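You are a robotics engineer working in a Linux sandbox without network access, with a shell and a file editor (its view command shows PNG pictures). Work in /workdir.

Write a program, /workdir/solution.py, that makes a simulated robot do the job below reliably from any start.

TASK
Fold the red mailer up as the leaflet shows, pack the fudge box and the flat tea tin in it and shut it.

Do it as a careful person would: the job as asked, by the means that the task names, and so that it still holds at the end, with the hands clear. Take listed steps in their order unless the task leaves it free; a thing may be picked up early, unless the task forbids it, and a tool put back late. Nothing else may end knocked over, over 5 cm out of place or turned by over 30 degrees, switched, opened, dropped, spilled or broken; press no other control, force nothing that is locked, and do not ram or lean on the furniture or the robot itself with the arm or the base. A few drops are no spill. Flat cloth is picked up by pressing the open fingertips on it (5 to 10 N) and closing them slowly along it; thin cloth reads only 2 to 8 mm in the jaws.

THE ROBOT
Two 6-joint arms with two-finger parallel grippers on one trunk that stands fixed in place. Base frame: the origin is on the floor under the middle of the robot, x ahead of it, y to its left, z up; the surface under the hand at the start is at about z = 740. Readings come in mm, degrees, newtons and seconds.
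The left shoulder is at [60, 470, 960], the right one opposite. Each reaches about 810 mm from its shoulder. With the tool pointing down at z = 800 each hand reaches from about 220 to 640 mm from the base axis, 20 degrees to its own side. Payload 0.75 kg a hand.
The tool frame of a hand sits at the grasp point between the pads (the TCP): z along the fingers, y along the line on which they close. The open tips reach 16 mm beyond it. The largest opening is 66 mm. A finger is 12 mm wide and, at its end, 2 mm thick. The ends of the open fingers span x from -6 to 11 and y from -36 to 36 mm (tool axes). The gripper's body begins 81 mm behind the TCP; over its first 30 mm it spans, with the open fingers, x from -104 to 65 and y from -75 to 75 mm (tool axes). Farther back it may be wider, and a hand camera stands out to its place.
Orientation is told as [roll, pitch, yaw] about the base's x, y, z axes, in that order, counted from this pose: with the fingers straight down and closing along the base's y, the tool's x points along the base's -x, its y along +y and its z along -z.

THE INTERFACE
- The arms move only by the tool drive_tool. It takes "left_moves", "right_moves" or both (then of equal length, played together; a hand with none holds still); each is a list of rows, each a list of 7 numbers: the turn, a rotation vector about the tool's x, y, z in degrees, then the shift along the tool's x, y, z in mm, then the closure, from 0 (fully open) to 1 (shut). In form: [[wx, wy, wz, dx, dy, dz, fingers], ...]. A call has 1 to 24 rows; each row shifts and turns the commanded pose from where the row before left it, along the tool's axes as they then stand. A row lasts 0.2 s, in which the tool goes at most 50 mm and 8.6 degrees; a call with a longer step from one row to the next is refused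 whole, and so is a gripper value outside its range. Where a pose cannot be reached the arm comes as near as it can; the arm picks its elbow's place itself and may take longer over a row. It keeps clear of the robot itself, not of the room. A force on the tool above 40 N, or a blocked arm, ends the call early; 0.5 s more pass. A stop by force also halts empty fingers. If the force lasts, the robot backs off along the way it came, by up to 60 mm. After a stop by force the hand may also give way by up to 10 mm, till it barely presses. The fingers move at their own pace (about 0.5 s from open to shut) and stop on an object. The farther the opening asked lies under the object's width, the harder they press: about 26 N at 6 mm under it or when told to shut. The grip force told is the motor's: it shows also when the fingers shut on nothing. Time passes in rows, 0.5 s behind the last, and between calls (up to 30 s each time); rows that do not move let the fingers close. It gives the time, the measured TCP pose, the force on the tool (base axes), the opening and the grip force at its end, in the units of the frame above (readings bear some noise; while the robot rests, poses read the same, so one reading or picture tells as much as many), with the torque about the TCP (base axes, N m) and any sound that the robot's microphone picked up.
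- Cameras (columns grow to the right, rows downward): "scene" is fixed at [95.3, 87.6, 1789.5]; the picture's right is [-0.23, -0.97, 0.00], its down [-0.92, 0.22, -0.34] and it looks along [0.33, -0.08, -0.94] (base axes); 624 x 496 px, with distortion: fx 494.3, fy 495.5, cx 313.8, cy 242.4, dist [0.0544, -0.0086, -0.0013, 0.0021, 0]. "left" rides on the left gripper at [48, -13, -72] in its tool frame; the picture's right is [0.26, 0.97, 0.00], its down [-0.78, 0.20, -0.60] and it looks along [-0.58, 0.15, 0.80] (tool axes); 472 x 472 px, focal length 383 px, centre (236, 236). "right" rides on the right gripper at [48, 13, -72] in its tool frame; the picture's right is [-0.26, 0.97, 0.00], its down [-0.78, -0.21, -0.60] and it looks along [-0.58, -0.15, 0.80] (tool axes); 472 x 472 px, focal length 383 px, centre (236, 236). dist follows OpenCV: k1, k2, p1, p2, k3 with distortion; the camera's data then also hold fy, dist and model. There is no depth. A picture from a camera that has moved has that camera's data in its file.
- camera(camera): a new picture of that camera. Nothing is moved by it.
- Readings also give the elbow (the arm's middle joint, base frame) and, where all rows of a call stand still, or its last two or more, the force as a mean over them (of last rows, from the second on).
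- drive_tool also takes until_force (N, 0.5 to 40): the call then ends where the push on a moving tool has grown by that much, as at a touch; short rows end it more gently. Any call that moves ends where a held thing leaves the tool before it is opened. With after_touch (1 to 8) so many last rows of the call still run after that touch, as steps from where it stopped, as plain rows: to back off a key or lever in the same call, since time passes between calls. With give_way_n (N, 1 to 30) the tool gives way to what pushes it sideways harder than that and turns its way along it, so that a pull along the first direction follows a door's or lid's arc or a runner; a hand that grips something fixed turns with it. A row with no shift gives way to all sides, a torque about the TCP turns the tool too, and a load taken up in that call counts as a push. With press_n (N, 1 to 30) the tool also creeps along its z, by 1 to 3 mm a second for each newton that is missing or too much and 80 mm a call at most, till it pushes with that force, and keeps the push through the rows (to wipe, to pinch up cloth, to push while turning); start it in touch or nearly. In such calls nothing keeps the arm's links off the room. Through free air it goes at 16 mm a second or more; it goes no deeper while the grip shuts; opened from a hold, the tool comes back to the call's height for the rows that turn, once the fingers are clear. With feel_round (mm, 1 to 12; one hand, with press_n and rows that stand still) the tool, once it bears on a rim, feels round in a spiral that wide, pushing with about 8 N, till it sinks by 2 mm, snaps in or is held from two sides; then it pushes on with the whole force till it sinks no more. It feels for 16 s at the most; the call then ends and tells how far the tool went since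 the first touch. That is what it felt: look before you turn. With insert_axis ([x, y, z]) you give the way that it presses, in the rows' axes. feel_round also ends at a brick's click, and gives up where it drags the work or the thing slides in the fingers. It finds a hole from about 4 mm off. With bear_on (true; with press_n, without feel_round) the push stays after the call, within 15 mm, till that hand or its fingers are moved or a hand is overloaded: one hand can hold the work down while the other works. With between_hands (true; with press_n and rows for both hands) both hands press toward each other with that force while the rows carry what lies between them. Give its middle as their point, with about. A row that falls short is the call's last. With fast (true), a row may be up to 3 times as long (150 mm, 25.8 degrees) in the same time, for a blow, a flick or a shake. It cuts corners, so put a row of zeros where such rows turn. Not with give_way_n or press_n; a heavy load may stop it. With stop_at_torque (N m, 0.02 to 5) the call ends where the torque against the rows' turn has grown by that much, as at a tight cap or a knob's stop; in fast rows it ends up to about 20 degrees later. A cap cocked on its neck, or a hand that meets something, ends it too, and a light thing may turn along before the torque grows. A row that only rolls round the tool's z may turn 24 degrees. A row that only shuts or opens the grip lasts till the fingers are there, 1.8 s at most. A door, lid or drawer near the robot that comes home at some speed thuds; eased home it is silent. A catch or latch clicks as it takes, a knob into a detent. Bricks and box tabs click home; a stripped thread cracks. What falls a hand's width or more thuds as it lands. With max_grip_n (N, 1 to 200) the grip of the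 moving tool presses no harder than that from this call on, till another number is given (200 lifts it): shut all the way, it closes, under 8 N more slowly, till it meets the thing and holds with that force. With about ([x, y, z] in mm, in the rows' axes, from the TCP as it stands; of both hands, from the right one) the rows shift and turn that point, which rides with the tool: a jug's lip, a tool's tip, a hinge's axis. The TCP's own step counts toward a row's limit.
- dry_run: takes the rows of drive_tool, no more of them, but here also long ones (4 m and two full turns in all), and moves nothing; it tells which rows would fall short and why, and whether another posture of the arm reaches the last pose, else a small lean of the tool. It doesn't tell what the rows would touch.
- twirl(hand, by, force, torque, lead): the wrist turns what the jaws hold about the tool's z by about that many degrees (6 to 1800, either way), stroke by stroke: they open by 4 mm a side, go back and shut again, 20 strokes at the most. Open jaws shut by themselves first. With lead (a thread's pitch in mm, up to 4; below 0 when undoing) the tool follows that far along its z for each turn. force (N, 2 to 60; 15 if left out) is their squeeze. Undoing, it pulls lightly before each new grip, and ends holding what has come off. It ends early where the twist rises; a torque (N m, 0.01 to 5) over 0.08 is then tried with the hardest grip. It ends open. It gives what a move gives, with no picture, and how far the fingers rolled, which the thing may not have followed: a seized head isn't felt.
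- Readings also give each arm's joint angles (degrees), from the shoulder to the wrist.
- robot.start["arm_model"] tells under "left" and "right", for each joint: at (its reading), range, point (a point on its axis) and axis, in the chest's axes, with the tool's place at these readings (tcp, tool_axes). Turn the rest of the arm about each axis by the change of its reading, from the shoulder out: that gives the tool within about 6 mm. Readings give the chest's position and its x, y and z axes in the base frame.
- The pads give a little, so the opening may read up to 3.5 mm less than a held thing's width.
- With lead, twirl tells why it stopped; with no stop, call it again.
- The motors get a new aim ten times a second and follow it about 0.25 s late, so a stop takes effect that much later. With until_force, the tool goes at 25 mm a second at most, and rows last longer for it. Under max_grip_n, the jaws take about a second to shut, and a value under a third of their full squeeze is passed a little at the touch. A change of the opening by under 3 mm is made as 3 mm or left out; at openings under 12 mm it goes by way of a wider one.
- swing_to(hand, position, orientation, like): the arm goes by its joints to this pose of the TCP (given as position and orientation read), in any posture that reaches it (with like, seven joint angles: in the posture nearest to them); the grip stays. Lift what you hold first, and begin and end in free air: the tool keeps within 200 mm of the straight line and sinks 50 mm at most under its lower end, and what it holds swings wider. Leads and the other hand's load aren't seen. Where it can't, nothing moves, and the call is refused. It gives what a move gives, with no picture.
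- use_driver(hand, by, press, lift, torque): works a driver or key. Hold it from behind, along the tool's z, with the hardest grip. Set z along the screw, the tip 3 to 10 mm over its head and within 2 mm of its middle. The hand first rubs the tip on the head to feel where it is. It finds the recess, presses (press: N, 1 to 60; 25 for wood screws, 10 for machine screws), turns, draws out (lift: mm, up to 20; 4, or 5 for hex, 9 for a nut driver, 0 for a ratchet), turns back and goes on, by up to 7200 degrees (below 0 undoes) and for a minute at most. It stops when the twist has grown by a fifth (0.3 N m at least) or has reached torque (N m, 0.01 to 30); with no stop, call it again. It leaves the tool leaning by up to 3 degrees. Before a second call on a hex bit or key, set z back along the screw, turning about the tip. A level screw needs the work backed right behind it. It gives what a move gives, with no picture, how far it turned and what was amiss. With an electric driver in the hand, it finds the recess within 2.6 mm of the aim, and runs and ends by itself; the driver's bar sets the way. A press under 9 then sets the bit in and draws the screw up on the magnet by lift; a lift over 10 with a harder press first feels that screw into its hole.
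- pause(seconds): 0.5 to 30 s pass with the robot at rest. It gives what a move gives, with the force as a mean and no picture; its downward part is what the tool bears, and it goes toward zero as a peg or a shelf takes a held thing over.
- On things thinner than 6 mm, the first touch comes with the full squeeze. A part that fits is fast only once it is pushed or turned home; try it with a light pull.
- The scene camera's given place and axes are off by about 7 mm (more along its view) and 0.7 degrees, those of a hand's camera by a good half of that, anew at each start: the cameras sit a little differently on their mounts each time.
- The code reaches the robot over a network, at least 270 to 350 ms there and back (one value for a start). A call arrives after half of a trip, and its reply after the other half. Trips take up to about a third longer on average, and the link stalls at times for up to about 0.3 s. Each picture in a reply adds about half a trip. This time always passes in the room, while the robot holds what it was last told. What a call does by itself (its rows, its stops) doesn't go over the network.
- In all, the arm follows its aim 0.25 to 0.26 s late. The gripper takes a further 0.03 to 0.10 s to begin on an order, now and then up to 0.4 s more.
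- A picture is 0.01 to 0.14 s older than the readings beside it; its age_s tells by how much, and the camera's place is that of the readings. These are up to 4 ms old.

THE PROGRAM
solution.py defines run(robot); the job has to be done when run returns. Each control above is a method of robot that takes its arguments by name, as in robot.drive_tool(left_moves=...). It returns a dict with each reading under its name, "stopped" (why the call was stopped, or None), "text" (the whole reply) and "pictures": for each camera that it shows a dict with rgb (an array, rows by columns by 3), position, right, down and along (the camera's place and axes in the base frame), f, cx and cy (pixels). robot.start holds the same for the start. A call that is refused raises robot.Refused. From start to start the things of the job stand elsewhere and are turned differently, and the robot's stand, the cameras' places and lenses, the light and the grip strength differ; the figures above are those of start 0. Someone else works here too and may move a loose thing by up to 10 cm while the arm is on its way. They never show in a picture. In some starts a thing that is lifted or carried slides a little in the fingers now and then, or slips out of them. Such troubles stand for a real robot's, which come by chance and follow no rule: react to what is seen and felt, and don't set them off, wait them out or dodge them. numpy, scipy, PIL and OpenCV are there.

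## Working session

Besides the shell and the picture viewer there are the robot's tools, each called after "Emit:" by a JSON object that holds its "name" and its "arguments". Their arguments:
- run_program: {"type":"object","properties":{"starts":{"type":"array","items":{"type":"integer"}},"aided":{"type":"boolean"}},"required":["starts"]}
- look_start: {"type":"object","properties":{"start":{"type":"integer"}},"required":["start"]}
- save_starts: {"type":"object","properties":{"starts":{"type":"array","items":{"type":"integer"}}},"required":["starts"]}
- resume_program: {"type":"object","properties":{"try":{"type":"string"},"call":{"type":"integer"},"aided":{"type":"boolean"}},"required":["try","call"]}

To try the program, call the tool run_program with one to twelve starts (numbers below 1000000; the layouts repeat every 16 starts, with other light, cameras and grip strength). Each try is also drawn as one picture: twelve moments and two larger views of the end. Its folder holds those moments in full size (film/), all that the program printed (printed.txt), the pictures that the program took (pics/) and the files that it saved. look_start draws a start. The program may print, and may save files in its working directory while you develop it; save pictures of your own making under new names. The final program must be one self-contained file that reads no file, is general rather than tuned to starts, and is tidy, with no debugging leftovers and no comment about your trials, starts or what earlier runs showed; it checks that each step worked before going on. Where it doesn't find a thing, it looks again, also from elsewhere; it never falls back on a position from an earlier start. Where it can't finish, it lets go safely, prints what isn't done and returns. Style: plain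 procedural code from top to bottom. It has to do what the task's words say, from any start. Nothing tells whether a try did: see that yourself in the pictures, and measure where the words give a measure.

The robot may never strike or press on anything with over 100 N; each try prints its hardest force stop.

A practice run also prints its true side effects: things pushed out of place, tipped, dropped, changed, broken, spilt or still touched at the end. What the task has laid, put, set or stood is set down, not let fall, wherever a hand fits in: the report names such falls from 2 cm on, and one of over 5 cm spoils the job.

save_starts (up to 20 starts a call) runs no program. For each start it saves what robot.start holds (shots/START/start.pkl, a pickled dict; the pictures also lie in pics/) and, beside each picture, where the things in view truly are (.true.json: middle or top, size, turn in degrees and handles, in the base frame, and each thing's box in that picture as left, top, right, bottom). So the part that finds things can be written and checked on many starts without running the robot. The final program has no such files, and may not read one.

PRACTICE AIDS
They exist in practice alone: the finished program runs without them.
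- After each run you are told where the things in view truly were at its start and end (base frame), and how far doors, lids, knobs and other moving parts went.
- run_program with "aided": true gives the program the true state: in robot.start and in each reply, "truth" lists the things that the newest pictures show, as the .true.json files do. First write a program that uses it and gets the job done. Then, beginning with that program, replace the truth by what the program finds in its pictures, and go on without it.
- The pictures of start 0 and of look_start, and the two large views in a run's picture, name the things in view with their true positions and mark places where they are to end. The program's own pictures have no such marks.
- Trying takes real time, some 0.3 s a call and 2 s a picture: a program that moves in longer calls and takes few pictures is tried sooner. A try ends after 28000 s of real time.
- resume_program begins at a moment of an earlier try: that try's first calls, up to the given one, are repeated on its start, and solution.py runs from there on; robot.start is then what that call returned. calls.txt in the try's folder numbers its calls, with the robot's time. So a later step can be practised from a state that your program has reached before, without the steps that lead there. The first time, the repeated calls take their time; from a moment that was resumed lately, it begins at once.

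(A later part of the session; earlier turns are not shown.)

```bash
cd /workdir; ls; ls src dev; wc -l src/*.py dev/harness.py; cat src/10_core.py
```

```text
__pycache__
dev
pics
runs
shots
solution.py
src
start0
dev:
b.sh
cal1.py
cal2.py
dry.py
e1.py
e10.py
e11.py
e12.py
e13.py
e14.py
e15.py
e16.py
e17.py
e18.py
e19.py
e2.py
e20.py
e21.py
e3.py
e4.py
e5.py
e6.py
e7.py
e8.py
e9.py
geo.py
harness.py
kin.py
lib0.py
mont.py
opt.py
vis0.py

src:
10_core.py
20_blank.py
30_model.py
40_acts.py
50_walls.py
55_ears.py
60_rolls.py
  395 src/10_core.py
  275 src/20_blank.py
   44 src/30_model.py
  158 src/40_acts.py
   58 src/50_walls.py
   68 src/55_ears.py
  126 src/60_rolls.py
   87 dev/harness.py
 1211 total
import re

import cv2
import numpy as np
from scipy.ndimage import gaussian_filter, map_coordinates
from scipy.spatial.transform import Rotation

# Lengths are in mm, angles in degrees, forces in N.

SIDE = {"left": 1, "right": -1}
OTHER = {"left": "right", "right": "left"}
TABLE = 740.0
UP = np.array([0.0, 0.0, 1.0])
STATE = {"clicks": 0}


class Failed(Exception):
    """A step did not work and cannot be made good."""


# ---------------------------------------------------------------- geometry

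def unit(v):
    v = np.array(v, float)
    return v / np.linalg.norm(v)


def turn(vector):
    return Rotation.from_rotvec(vector, degrees=True).as_matrix()


def turn_of(matrix):
    return Rotation.from_matrix(matrix).as_rotvec(degrees=True)


def rot_x(a):
    c, s = np.cos(np.radians(a)), np.sin(np.radians(a))
    return np.array([[1, 0, 0], [0, c, -s], [0, s, c]])


def rot_y(a):
    c, s = np.cos(np.radians(a)), np.sin(np.radians(a))
    return np.array([[c, 0, s], [0, 1, 0], [-s, 0, c]])


def rot_z(a):
    c, s = np.cos(np.radians(a)), np.sin(np.radians(a))
    return np.array([[c, -s, 0], [s, c, 0], [0, 0, 1]])


def cos(a):
    return np.cos(np.radians(a))


def sin(a):
    return np.sin(np.radians(a))


def heading(v):
    return np.degrees(np.arctan2(v[1], v[0]))


def wrap(a, period=360):
    return (a + period / 2) % period - period / 2


def frame(z, x):
    """Tool axes with the fingers along z and the tool's x as near as can be to x."""
    z, x = unit(z), np.array(x, float)
    x = unit(x - z * (x @ z))
    return np.column_stack([x, np.cross(z, x), z])


def fit(misfit, start, spread, scales, rounds=4):
    """Least squares that heeds outliers less and less; `spread` is how far each unknown may be from `start`."""
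    start, spread = np.array(start, float), np.array(spread, float)
    x, nudges = np.zeros(len(start)), np.minimum(0.02, 0.05 / spread)
    for scale in np.repeat(scales, rounds):
        r = misfit(start + x * spread)
        slopes = np.array([(misfit(start + (x + nudge) * spread) - r) / nudge.sum() for nudge in np.diag(nudges)]).T
        weighted = slopes.T / (1 + (r / scale) ** 2) / (2 * scale) ** 2
        x = x - np.linalg.solve(weighted @ slopes + np.eye(len(x)), weighted @ r + x)
    return start + x * spread


# ---------------------------------------------------------------- the arms

FLANGE = np.array([[0.0, 0, 1], [0, 1, 0], [-1, 0, 0]])
TOOL_DOWN = np.diag([-1.0, 1, -1])
LIMITS = np.array([[-175, 175], [-104, 70], [2, 178], [-175, 175], [-105, 126], [-175, 175.0]])
FRICTION = np.array([0.16, 1.15, 0.45, 0.14, 0.17, 0.22])  # degrees that a moving joint trails its aim
STIFFNESS = np.array([2.5, 3.2, 3.2, 1.4, 2.2, 0.4])  # N m per degree
PARKED = np.array([-10.0, -10, 80, 0, 100, 0])
ALOFT = np.array([22.0, -4, 106])
TIP = np.array([3.0, 0, 16])


def shoulder(hand):
    return np.array([60.0, 470 * SIDE[hand], 960])


def chain(hand, q):
    """TCP, tool axes, and a point on and the axis of each joint."""
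    s, base = SIDE[hand], shoulder(hand)
    a0 = rot_z(-s * q[0])
    a1 = a0 @ rot_y(q[1])
    a2 = a1 @ rot_y(q[2] - 90)
    a3 = a2 @ rot_x(-s * q[3])
    a4 = a3 @ rot_y(q[4])
    a5 = a4 @ rot_x(-s * q[5])
    elbow = base + a1 @ [60, 0, 300]
    wrist = elbow + 300 * a2[:, 0]
    points = np.array([base, base, elbow, wrist, wrist, wrist])
    axes = np.array([-s * UP, a0[:, 1], a1[:, 1], -s * a2[:, 0], a3[:, 1], -s * a4[:, 0]])
    return wrist + 199.7 * a5[:, 0], a5 @ FLANGE, points, axes


def forward(hand, q):
    return chain(hand, q)[:2]


def inverse(hand, p, axes, near=(0, 0, 0, 0, 60, 0)):
    """Joint angles for a TCP pose, or None where it is out of reach."""
    s, flange = SIDE[hand], axes @ FLANGE.T
    w = p - 199.7 * flange[:, 0] - shoulder(hand)
    span, upper, crook = np.linalg.norm(w), np.hypot(60, 300), np.arctan2(60, 300)
    if not 100 < span < upper + 299.5:
        return None
    at_shoulder = np.arccos((upper ** 2 + span ** 2 - 300 ** 2) / (2 * upper * span))
    at_elbow = np.arccos((upper ** 2 + 300 ** 2 - span ** 2) / (2 * upper * 300))
    lift = np.degrees(np.arctan2(np.hypot(w[0], w[1]), w[2]) - at_shoulder - crook)
    bend = np.degrees(np.pi - at_elbow + crook)
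    m = (rot_z(heading(w)) @ rot_y(lift + bend - 90)).T @ flange
    found = [np.array([-s * heading(w), lift, bend, -s * heading((-k * m[2, 0], k * m[1, 0])),
                       k * np.degrees(np.arccos(np.clip(m[0, 0], -1, 1))), -s * heading((k * m[0, 2], k * m[0, 1]))])
             for k in (1, -1)]
    return min(found, key=lambda q: np.abs(q - near)[3:].sum())


def within_limits(q, margin=2):
    return q is not None and np.all(q > LIMITS[:, 0] + margin) and np.all(q < LIMITS[:, 1] - margin)


def joint_torques(hand, q, point, force):
    _, _, points, axes = chain(hand, q)
    return (np.cross((point - points) / 1000, force) * axes).sum(1)


def sag(hand, q):
    """How far the joints settle beyond their aim under the arm's weight."""
    p, axes, points, _ = chain(hand, q)
    masses = ((0.8, 0.4 * points[0] + 0.6 * points[2]), (0.7, (points[2] + points[3]) / 2), (0.9, p - 125 * axes[:, 2]))
    out = rot_z(-SIDE[hand] * q[0])[:, 0]
    torque = sum(0.00981 * mass * (centre - points[0]) @ out for mass, centre in masses)
    return np.array([0, 1.4 + 0.22 * (torque - 7.3), 0.1, 0, 0, 0])


def read_pose(hand):
    reply = STATE["reply"]
    axes = Rotation.from_euler("xyz", reply[hand + "_orientation"], degrees=True).as_matrix() @ TOOL_DOWN
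    return np.array(reply[hand + "_position"], float), axes


def read_joints(hand):
    told = np.delete(np.array(STATE["reply"][hand + "_joint angles"], float), 2)
    q = inverse(hand, *read_pose(hand), told)
    return told if q is None or np.abs(q - told).max() > 1 else (q + told) / 2


def true_joints(hand):
    return read_joints(hand) + STATE[hand]["offset"]


def true_pose(hand):
    """Where the TCP is, going by the readings and the calibration."""
    q, (p, axes) = read_joints(hand), read_pose(hand)
    p0, axes0 = forward(hand, q)
    p1, axes1 = forward(hand, q + STATE[hand]["offset"])
    return p + p1 - p0, axes1


def true_point(hand, point=TIP):
    p, axes = true_pose(hand)
    return p + axes @ point


def wanted_pose(hand):
    return forward(hand, STATE[hand]["want"])


def opening(hand):
    return STATE["reply"][hand + "_grip_width"]


def lag(hand):
    """How far the fingertips are from where they are wanted."""
    p, axes = wanted_pose(hand)
    return true_point(hand) - p - axes @ TIP


def force_on(hand):
    reply = STATE["reply"]
    return np.array(reply.get(hand + "_mean force", reply[hand + "_wrist_force"]), float)


def start_from_here(hand):
    """After a stop the robot holds both arms where they are."""
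    arm = STATE[hand]
    arm.update(want=true_joints(hand), way=np.zeros(6), trim=np.zeros(6), push=np.zeros(3))
    arm["aim"] = aim_for(hand)


def aim_for(hand):
    """The pose to command so that the soft joints come to the wanted angles and give the wanted push."""
    arm = STATE[hand]
    q = arm["want"]
    p, axes = forward(hand, q)
    load = joint_torques(hand, q, p + axes @ TIP, arm["push"]) / STIFFNESS
    return forward(hand, q - arm["offset"] - sag(hand, q) + FRICTION * arm["way"] + arm["trim"] + load)


def send(robot, aims):
    """Plays lists of (position, axes, closure), one list for each hand; returns how many rows were left by a stop."""
    count = len(next(iter(aims.values())))
    for first in range(0, count, 24):
        moves = {}
        for hand, poses in aims.items():
            p, axes = STATE[hand]["aim"]
            moves[hand + "_moves"] = []
            for p1, axes1, closure in poses[first:first + 24]:
                row = [*turn_of(axes.T @ axes1), *axes.T @ (p1 - p), closure]
                moves[hand + "_moves"].append([float(v) for v in row])
                p, axes = p1, axes1
            STATE[hand]["aim"] = p, axes
        STATE["reply"] = robot.drive_tool(**moves)
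        STATE["clicks"] += "click" in str(STATE["reply"].get("heard"))
        if STATE["reply"]["stopped"]:
            for hand in SIDE:
                start_from_here(hand)
            row = re.search(r"row (\d+)", STATE["reply"]["stopped"])
            return max(count - first - (int(row.group(1)) if row else 1) + 1, 1)
    return 0


def aim_rows(paths, rest):
    """The poses to command for joint paths, and for each the step of the paths that it belongs to."""
    aims, steps = {hand: [] for hand in paths}, []

    def add_row(step):
        new = {hand: aim_for(hand) for hand in paths}
        old = {hand: aims[hand][-1][:2] if aims[hand] else STATE[hand]["aim"] for hand in paths}
        turns = {hand: turn_of(old[hand][1].T @ new[hand][1]) for hand in paths}
        parts = int(max(max(np.linalg.norm(new[h][0] - old[h][0]) / 48, np.linalg.norm(turns[h]) / 8.4) for h in paths)) + 1
        steps.extend([step] * parts)
        for hand in paths:
            for k in np.arange(1, parts + 1) / parts:
                aims[hand].append((old[hand][0] + k * (new[hand][0] - old[hand][0]), old[hand][1] @ turn(k * turns[hand]),
                                   float(np.clip(1 - STATE[hand]["gap"] / 66, 0, 1))))

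    for i in range(max(len(path) for path in paths.values()) + rest):
        now = {hand: path[min(i, len(path) - 1)] for hand, path in paths.items()}
        reverses = False
        for hand, (q, _, _) in now.items():
            arm = STATE[hand]
            way = np.clip(arm["way"] + (q - arm["want"]) / 0.06, -1, 1)
            reverses |= np.any((np.abs(way - arm["way"]) * FRICTION > 0.8) & (np.abs(q - arm["want"]) > 0.15))
            arm["way"] = way
        if reverses:
            add_row(i)
        for hand, (q, gap, push) in now.items():
            STATE[hand].update(want=q, gap=gap, push=push)
        add_row(i)
    return aims, steps


def follow(robot, paths, rest=1, carrying=False):
    """Plays lists of (true joint angles, opening, push), one list for each hand; False if it was stopped.

    Card that slides between the fingers counts to the robot as lost: that ends the move only while `carrying`."""
    for _ in range(6):
        holding = {hand: [(STATE[hand]["want"], STATE[hand]["gap"], STATE[hand]["push"])] for hand in SIDE
                   if hand not in paths and STATE[hand]["push"].any()}
        aims, steps = aim_rows(paths, rest)
        left = send(robot, aims)
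        if not left or carrying or "held thing" not in STATE["reply"]["stopped"]:
            return not left
        paths = {hand: path[min(max(steps[-left] - 1, 0), len(path) - 1):] for hand, path in paths.items()}
        paths.update(holding)
        for hand, path in paths.items():
            STATE[hand]["gap"] = path[0][1]
    return False


def station(point, axes, at=TIP, gap=None, push=(0, 0, 0)):
    """A pose on the way: the tool's point `at` lies on `point`; the opening and push are those on arrival."""
    return dict(point=np.array(point, float), axes=axes, at=np.array(at, float), gap=gap, push=np.array(push, float))


def plan(routes, step=6.0, swing=6.0):
    """Joint paths through lists of stations; the hands pass their n-th stations together."""
    paths = {hand: [] for hand in routes}
    now = {hand: (STATE[hand]["want"], STATE[hand]["gap"], STATE[hand]["push"]) for hand in routes}
    for i in range(max(len(route) for route in routes.values())):
        legs, rows = {}, 1
        for hand, route in routes.items():
            goal = route[min(i, len(route) - 1)]
            p, axes = forward(hand, now[hand][0])
            start, vector = p + axes @ goal["at"], turn_of(axes.T @ goal["axes"])
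            gap = now[hand][1] if goal["gap"] is None else goal["gap"]
            legs[hand] = goal, start, axes, vector, gap
            rows = max(rows, np.linalg.norm(goal["point"] - start) / step, np.linalg.norm(vector) / swing,
                       abs(gap - now[hand][1]) / (4 * step), np.linalg.norm(goal["push"] - now[hand][2]) / 5)
        rows = int(np.ceil(rows - 0.01))
        for hand, (goal, start, axes, vector, gap) in legs.items():
            q, gap0, push0 = now[hand]
            for k in np.arange(1, rows + 1) / rows:
                turned = axes @ turn(k * vector)
                point = start + k * (goal["point"] - start)
                q = inverse(hand, point - turned @ goal["at"], turned, q)
                if not within_limits(q):
                    raise Failed(f"the {hand} arm cannot reach {np.round(point)}")
                paths[hand].append((q, gap0 + k * (gap - gap0), push0 + k * (goal["push"] - push0)))
            now[hand] = paths[hand][-1]
    return paths


def move(robot, routes, step=6.0, swing=6.0, rest=1, carrying=False):
    return follow(robot, plan(routes, step, swing), rest, carrying)


def settle(robot, hands, within=1.0, tries=3):
    """Trims the aim of free hands until their fingertips are where they are wanted."""
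    for _ in range(tries):
        paths = {}
        for hand in hands:
            arm = STATE[hand]
            p, axes = wanted_pose(hand)
            if np.linalg.norm(true_point(hand) - p - axes @ TIP) > within:
                error = arm["want"] - true_joints(hand)
                moves = np.abs(error) > [0.05, 0.08, 0.1, 0.15, 0.15, 0.3]
                arm["way"] = np.where(moves, np.sign(error), arm["way"])
                arm["trim"] = np.clip(arm["trim"] + np.where(moves, 0.8 * error, 0), -1, 1)
                paths[hand] = [(arm["want"], arm["gap"], arm["push"])]
        if not paths:
            return
        follow(robot, paths)


def joint_line(hand, q0, q1, step=40.0):
    count = 1
    while True:
        line = [q0 + (q1 - q0) * k / count for k in range(count + 1)]
        poses = [forward(hand, q) for q in line]
        if all(np.linalg.norm(a[0] - b[0]) < step and np.linalg.norm(turn_of(a[1].T @ b[1])) < 7.5
               for a, b in zip(poses, poses[1:])):
            return line[1:]
        count += max(1, count // 4)


def swing_joints(robot, goals, gap=None, step=40.0, rest=2):
    """Takes hands through free air, by their joints, through lists of joint angles."""
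    paths = {}
    for hand, postures in goals.items():
        line = [STATE[hand]["want"]]
        for q in postures:
            line += joint_line(hand, line[-1], q, step)
        line.insert(-1, 0.3 * line[-2] + 0.7 * line[-1])
        paths[hand] = [(q, STATE[hand]["gap"] if gap is None else gap, np.zeros(3)) for q in line[1:]]
        STATE[hand]["trim"] = 0.5 * STATE[hand]["trim"]
    return follow(robot, paths, rest)


def swing_to(robot, hand, q):
    """Lets the robot itself bring a free hand to a posture; its aim is known afterwards."""
    STATE[hand].update(want=q, way=np.zeros(6), trim=np.zeros(6), push=np.zeros(3))
    p, axes = aim_for(hand)
    angles = Rotation.from_matrix(axes @ TOOL_DOWN).as_euler("xyz", degrees=True)
    STATE["reply"] = robot.swing_to(hand=hand, position=p.tolist(), orientation=angles.tolist(),
                                    like=np.insert(q, 2, 0).tolist())
    STATE[hand]["aim"] = p, axes
    if STATE["reply"]["stopped"]:
        for hand in SIDE:
            start_from_here(hand)


def take_arms(robot):
    """Parks both arms, out of the scene camera's way, at a known aim."""
    STATE["reply"] = robot.start
    for hand in SIDE:
        p, axes = read_pose(hand)
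        picture = robot.start["pictures"][hand]
        STATE[hand] = dict(offset=np.zeros(6), gap=66.0, lens=axes.T @ (picture["position"] - p),
                           view=axes.T @ camera_axes(picture))
    for hand in SIDE:
        swing_to(robot, hand, PARKED)
```

```bash
cd /workdir; cat src/40_acts.py src/60_rolls.py
```

```text
# ---------------------------------------------------------------- working on the mailer

def along_box(v):
    return rot_z(STATE["box"][2]) @ np.array(v, float)


def tool(fingers, x):
    """Tool axes from directions in the mailer's frame."""
    return frame(along_box(fingers), along_box(x))


def own(hand, v):
    """A point or direction that is told for the right hand, mirrored for the left."""
    return np.array(v, float) * [END[hand], 1, 1]


def leaning(hand, tilt, toward, roll):
    """Axes of a tool whose top leans to the heading `toward` and whose x has the heading `roll`.

    Headings count from the hand's own end of the mailer (0) to the lid (90)."""
    if hand == "left":
        toward, roll = 180 - toward, 180 - roll
    return rot_z(STATE["box"][2] + toward) @ rot_y(tilt) @ rot_z(roll - toward - 180) @ TOOL_DOWN


def spot(point, axes, at=TIP, gap=None, push=(0, 0, 0)):
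    """A station in the mailer's frame."""
    return station(to_room(point), axes, at, gap, along_box(push))


def shifted(goal, by=(0, 0, 0), back=0.0, **changes):
    """A station without its push, moved in the mailer's frame and drawn back along the fingers."""
    return dict(goal, **{"point": goal["point"] + along_box(by) - back * goal["axes"][:, 2], "push": np.zeros(3), **changes})


def here(hand):
    return station(true_point(hand), wanted_pose(hand)[1])


def tip_place(hand, at=TIP):
    return to_box(true_point(hand, at))


def bent(name, angle):
    """The folds with one panel at an angle; an inner wall shares its angle with the narrow wall top."""
    if name.endswith("inner"):
        top = np.interp(angle, [0, 105], [0, 90])
        return {**STATE["folds"], name: angle - top, name.replace("inner", "top"): top}
    return {**STATE["folds"], name: angle}


def crease(name, folds):
    """A panel's crease at its middle, the way out along the panel, and the way that its inner face looks."""
    _, out, place, _ = PANELS[name]
    axes, origin = panel_poses(folds)[name]
    return origin + axes @ (out * place + UP * CARD / 2), axes @ out, axes @ UP


def go_aloft(robot, hand, gap=None):
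    return swing_joints(robot, {hand: [np.r_[ALOFT, STATE[hand]["want"][3:]]]}, gap=gap, rest=0)


def travel(robot, hand, goal, near=(0, 0, 0, 0, 60, 0)):
    """Takes a free hand to a station; the wrist turns high up at the side, to the posture nearest to `near`."""
    q = inverse(hand, goal["point"] - goal["axes"] @ goal["at"], goal["axes"], near)
    if not within_limits(q):
        raise Failed(f"the {hand} arm cannot reach {np.round(goal['point'])}")
    now = STATE[hand]["want"]
    postures = [np.r_[ALOFT, now[3:]], np.r_[ALOFT, q[3:]], q]
    if q[4] * now[4] < 0:
        middle = np.r_[ALOFT, (now[3:] + q[3:]) / 2]
        middle[4] = 25 * np.sign(now[4])
        swing_joints(robot, {hand: [postures.pop(0), middle]}, rest=0)
        swing_to(robot, hand, np.r_[middle[:4], 25 * np.sign(q[4]), middle[5]])
    swing_joints(robot, {hand: postures}, gap=goal["gap"])
    if np.linalg.norm(lag(hand)) > 7:
        print("resync", hand, lag(hand))
        swing_to(robot, hand, q)


def leading_corner(axes, way=-UP):
    """The corner of the shut fingertips that comes first when they move along `way` in the mailer's frame."""
    return TIP + [5, 1.5, 0] * np.clip(5 * along_box(way) @ axes, -1, 1)


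def finger_tip(axes, side, gap):
    """The inner edge of the tip of that open finger which lies towards `side`."""
    return TIP + [0, np.sign(axes[:, 1] @ along_box(side)) * gap / 2, 0]


def hold_down(robot, hand, place, lean, force=14.0, above=90.0):
    axes = leaning(hand, *lean)
    goal = spot(own(hand, [*place, CARD]), axes, leading_corner(axes), gap=0.0)
    travel(robot, hand, shifted(goal, above * UP))
    move(robot, {hand: [shifted(goal, 12 * UP)]}, step=15, rest=0)
    return move(robot, {hand: [goal, dict(goal, push=-force * UP)]}, step=4)


def lift_off(robot, hands, by=70.0):
    return move(robot, {hand: [shifted(here(hand), k * UP) for k in (0, 8, by)] for hand in hands}, step=15)


def shove(robot, places, goal):
    """Presses two fingertips on flat card and slides the mailer to a new place and turn."""
    box, axes = STATE["box"], {hand: frame([-0.1, -0.45 * SIDE[hand], -1], [-1, 0, 0]) for hand in SIDE}
    middle, change = np.append(np.mean(list(places.values()), axis=0), 0), wrap(goal[2] - box[2])
    routes = {hand: [] for hand in SIDE}
    for k in np.linspace(0, 1, int(abs(change) / 6) + 2):
        centre = (1 - k) * to_room(middle) + k * to_room(middle, goal)
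        for hand in SIDE:
            point = centre + rot_z(box[2] + k * change) @ ([*places[hand], CARD] - middle)
            drag = 4 * unit(point - routes[hand][-1]["point"]) if routes[hand] else 0
            routes[hand].append(station(point, axes[hand], leading_corner(axes[hand]), 0.0, drag - 6 * UP))
    for hand in SIDE:
        travel(robot, hand, shifted(routes[hand][0], 80 * UP))
    move(robot, {hand: [shifted(routes[hand][0], 12 * UP)] for hand in SIDE}, step=15, rest=0)
    move(robot, {hand: [shifted(routes[hand][0]), routes[hand][0]] for hand in SIDE}, step=4)
    move(robot, routes, step=12)
    STATE["box"] = np.array(goal, float)
    lift_off(robot, SIDE, 80)


def prise_up(robot, hand, name, length, beside, x, top=80.0):
    """Butts an upright fingertip against the edge of a flat panel and lets friction take the panel up."""
    pivot, out, _ = crease(name, bent(name, 0))
    axes = tool(-UP - 0.14 * out, x)
    at = finger_tip(axes, out, 44)
    edge = (pivot + beside + out * length) * [1, 1, 0]
    travel(robot, hand, spot(edge + 6 * out + 70 * UP, axes, at, 44.0))
    move(robot, {hand: [spot(edge + 6 * out + 8 * UP, axes, at)]}, step=15, rest=0)
    move(robot, {hand: [spot(edge + 4 * out, axes, at, push=-2 * UP), spot(edge, axes, at, push=-8 * out - 2 * UP)]}, step=3)
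    say("edge", hand, at)
    beside = beside + out * np.clip((tip_place(hand, at) - edge) @ out, -4, 1)
    route = []
    for angle in np.linspace(0, top, 12)[1:]:
        pivot, way, face = crease(name, bent(name, angle))
        route.append(spot(pivot + beside + way * length - face, axes, at, push=-8 * cos(angle) * out - 5 * sin(angle) * UP))
    move(robot, {hand: route}, step=7, rest=0)
    say("top", hand, at)
    return move(robot, {hand: [spot(pivot + beside + way * (length + 16), axes, at)]}, step=6)


def fold_over(robot, hand, name, length, beside, x, top, force):
    """Takes a raised panel over its crease with the inner face of one finger, a little below its edge."""
    out = PANELS[name][1]
    route = []
    for angle in np.linspace(18, top, int(top / 9)):
        pivot, way, face = crease(name, bent(name, angle))
        gap = np.interp(angle, [40, 70, 110, 150], [44, 20, 20, 0])
        axes = tool(-UP - np.interp(angle, [60, 130], [0.14, 0.42]) * out, x)
        point = pivot + beside - face * CARD / 2 + (way * length - 12 * UP if angle < 90 else way * (length - 12))
        route.append(spot(point, axes, finger_tip(axes, out, gap), gap, face * force * angle / top))
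    move(robot, {hand: [shifted(route[0], 8 * out + 60 * UP), shifted(route[0], 8 * out + 5 * UP)]}, step=12, rest=0)
    move(robot, {hand: route}, step=7)
    say("over", hand, route[-1]["at"])
    return route


# ---------------------------------------------------------------- the double side walls

def on_inner_wall(hand, outer, inner, radius):
    """A point on the outside of an inner wall, and the way that the wall folds there."""
    name = f"{hand} inner"
    pivot, way, face = crease(name, {**bent(name, inner), f"{hand} outer": outer})
    return pivot + radius * way - face * CARD / 2, face


def lift_side(robot, hand):
    """Prises an inner wall off the table and, by its root, stands the outer wall up."""
    name = f"{hand} inner"
    seen(robot)
    prise_up(robot, hand, name, 55.7, [0, -30, 0], [0, 1, 0], 95)
    seen(robot, **{name: 23, f"{hand} top": 23})
    say("prised", hand)
    lift_off(robot, [hand], 50)
    axes, route = leaning(hand, 50, -5, 45), []
    for outer, inner in zip(np.linspace(8, 83, 10), np.linspace(46, 52, 10)):
        point, face = on_inner_wall(hand, outer, inner, 12)
        route.append(spot(point + [0, -10, 0], axes, leading_corner(axes, face), 0.0, face * outer / 30))
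    travel(robot, hand, shifted(route[0], own(hand, [60, 0, 30]), 30), [0, 0, 0, -90, -50, -40])
    move(robot, {hand: [shifted(route[0], own(hand, [50, 0, -4])), shifted(route[0])] + route[1:]}, step=7)
    say("lifted", hand)
    STATE["folds"].update({f"{hand} outer": 42, name: 20, f"{hand} top": 20})
    move(robot, {hand: [shifted(goal) for goal in route[:2:-1]] + [shifted(route[3], back=70)]}, step=10)
    say("out", hand)


def grip_front(robot, hand, force=10.0):
    """Holds the mailer down by its front wall, with the wall upright."""
    axes = leaning(hand, 24, 0, 180)
    pivot, up, _ = crease("front", STATE["folds"])
    grip = spot(pivot + own(hand, [42, 0, 0]) + 40 * up, axes, gap=36.0)
    travel(robot, hand, shifted(grip, 70 * UP))
    STATE["folds"]["front"] = 90.0
    upright = spot(pivot + own(hand, [42, 0, 40]), axes, gap=0.0)
    move(robot, {hand: [grip, upright]}, step=7, rest=3)
    move(robot, {hand: [dict(upright, push=-force * UP)]})


def grip_back_ear(robot, hand, force=10.0):
    """Holds the mailer down by a folded back ear, with the back wall upright."""
    name, route = f"{hand} back ear", []
    for angle in (STATE["folds"]["back"], 93):
        folds = {"back": angle, name: 88}
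        (pivot, up, _), out = crease("back", folds), crease(name, folds)[1]
        route.append(spot(pivot + own(hand, [85, 0, 0]) + 30 * up + 34 * out, leaning(hand, angle - 60, -88, 90), gap=0.0))
    travel(robot, hand, shifted(route[0], back=70, gap=30.0))
    move(robot, {hand: [dict(route[0], gap=30.0), route[0]]}, step=7, rest=3)
    STATE["folds"]["back"] = 93.0
    move(robot, {hand: [route[1], dict(route[1], push=-force * UP)]}, step=4, swing=4)


def let_go(robot, hand, gap=30.0):
    goal = station(wanted_pose(hand)[0] + wanted_pose(hand)[1] @ TIP, wanted_pose(hand)[1])
    move(robot, {hand: [goal, dict(goal, gap=gap)]}, step=3, rest=2)
    move(robot, {hand: [shifted(goal, 30 * UP, 50)]}, step=10, rest=0)


# The way of the inner fingertip over an inner wall. Columns: the angles of the outer wall, the wall top and the inner
# wall; the tip's distance from the inner wall's crease and its place along it; the tool's lean outward and to the
# front; the push inward and downward. Bearing close to the crease makes the narrow wall top take its share of the fold.
ROLL_WAY = np.array([(44, 20, 20, 32, -24, 27, -4, 0, 0),
                     (66, 24, 30, 32, -24, 27, -2, 2, 0),
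                     (88, 25, 55, 32, -24, 27, 0, 3, 1),
                     (90, 20, 62, 16, -24, 27, 0, 3, 5),
                     (90, 15, 58, 6.5, -24, 27, 0, 3, 8),
                     (90, 30, 70, 6.5, -24, 26, 0, 4, 18),
                     (90, 60, 65, 7, -24, 22, 1, 4, 18),
                     (90, 85, 65, 9, -23, 17, 3, 3, 15),
                     (90, 88, 67, 22, -19, 11, 7, 3, 7),
                     (90, 90, 68, 48, -10, 3, 14, 2, 3),
                     (90, 90, 90, 46, -8, 0, 16, 0, 0)])


def astride(hand, outer, top, inner, radius, along, outward, frontward, inward, down):
    """Open fingers over a side wall: one on the inner wall, the other where the upright outer wall stands."""
    name = f"{hand} inner"
    pivot, way, face = crease(name, {f"{hand} outer": outer, f"{hand} top": top, name: inner})
    point = pivot + radius * way - face * CARD / 2 + [0, along, 0]
    lean = rot_x(frontward) @ rot_y(END[hand] * outward)
    axes = tool(lean @ -UP, lean @ [0, 1, 0])
    gap = (89.5 - END[hand] * point[0]) / cos(outward) if outer > 89 else 44.0
    return spot(point, axes, finger_tip(axes, own(hand, [-1, 0, 0]), gap), gap, own(hand, [-inward, 0, -down]))


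def pinch_side(robot, hand):
    """Pinches an inner wall down against the outer one and lets go again."""
    route = [astride(hand, *row) for a, b in zip(ROLL_WAY, ROLL_WAY[1:]) for row in np.linspace(a, b, 4)[1:]]
    route = [dict(goal, point=goal["point"] - goal["axes"] @ (goal["at"] - TIP), at=TIP) for goal in route]
    start = astride(hand, *ROLL_WAY[0])
    travel(robot, hand, shifted(start, own(hand, [25, 0, 15]), 40))
    move(robot, {hand: [shifted(start, own(hand, [15, 0, 0])), start]}, step=8, rest=0)
    say("at", hand)
    for k, row in enumerate(ROLL_WAY[1:]):
        move(robot, {hand: route[3 * k:3 * k + 3]}, step=5)
        STATE["folds"].update(zip((f"{hand} outer", f"{hand} top", f"{hand} inner"), row))
        say(f"roll {k + 1} gap {opening(hand)}/{STATE[hand]['gap']:.0f}", hand, astride(hand, *row)["at"])
    end = route[-1]
    move(robot, {hand: [dict(end, gap=0.0)]}, step=2, rest=3)
    say(f"shut {opening(hand)}", hand)
    move(robot, {hand: [dict(end, gap=26.0), shifted(end, [0, 0, 64], gap=26.0)]}, step=8, rest=0)


def press_top(robot, hand):
    """Presses with the edge of the shut fingertips across a side wall's top, so that its tab goes home."""
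    top = spot(own(hand, [83, 0, 62]), leaning(hand, 18, -95, 125), gap=0.0)
    move(robot, {hand: [shifted(top, 20 * UP), shifted(top, 10 * UP)]}, step=8, swing=8, rest=0)
    say("above", hand)
    move(robot, {hand: [top, dict(top, push=-8 * UP)]}, step=4, rest=2)
    say("pressed", hand)
    move(robot, {hand: [shifted(top), shifted(top, 30 * UP)]}, step=8)


def roll_in(robot, hand):
    STATE["clicks"] = 0
    for _ in range(3):
        seen(robot)
        pinch_side(robot, hand)
        press_top(robot, hand)
        if STATE["clicks"]:
            return
    raise Failed(f"the {hand} tab does not go into its slot")
```

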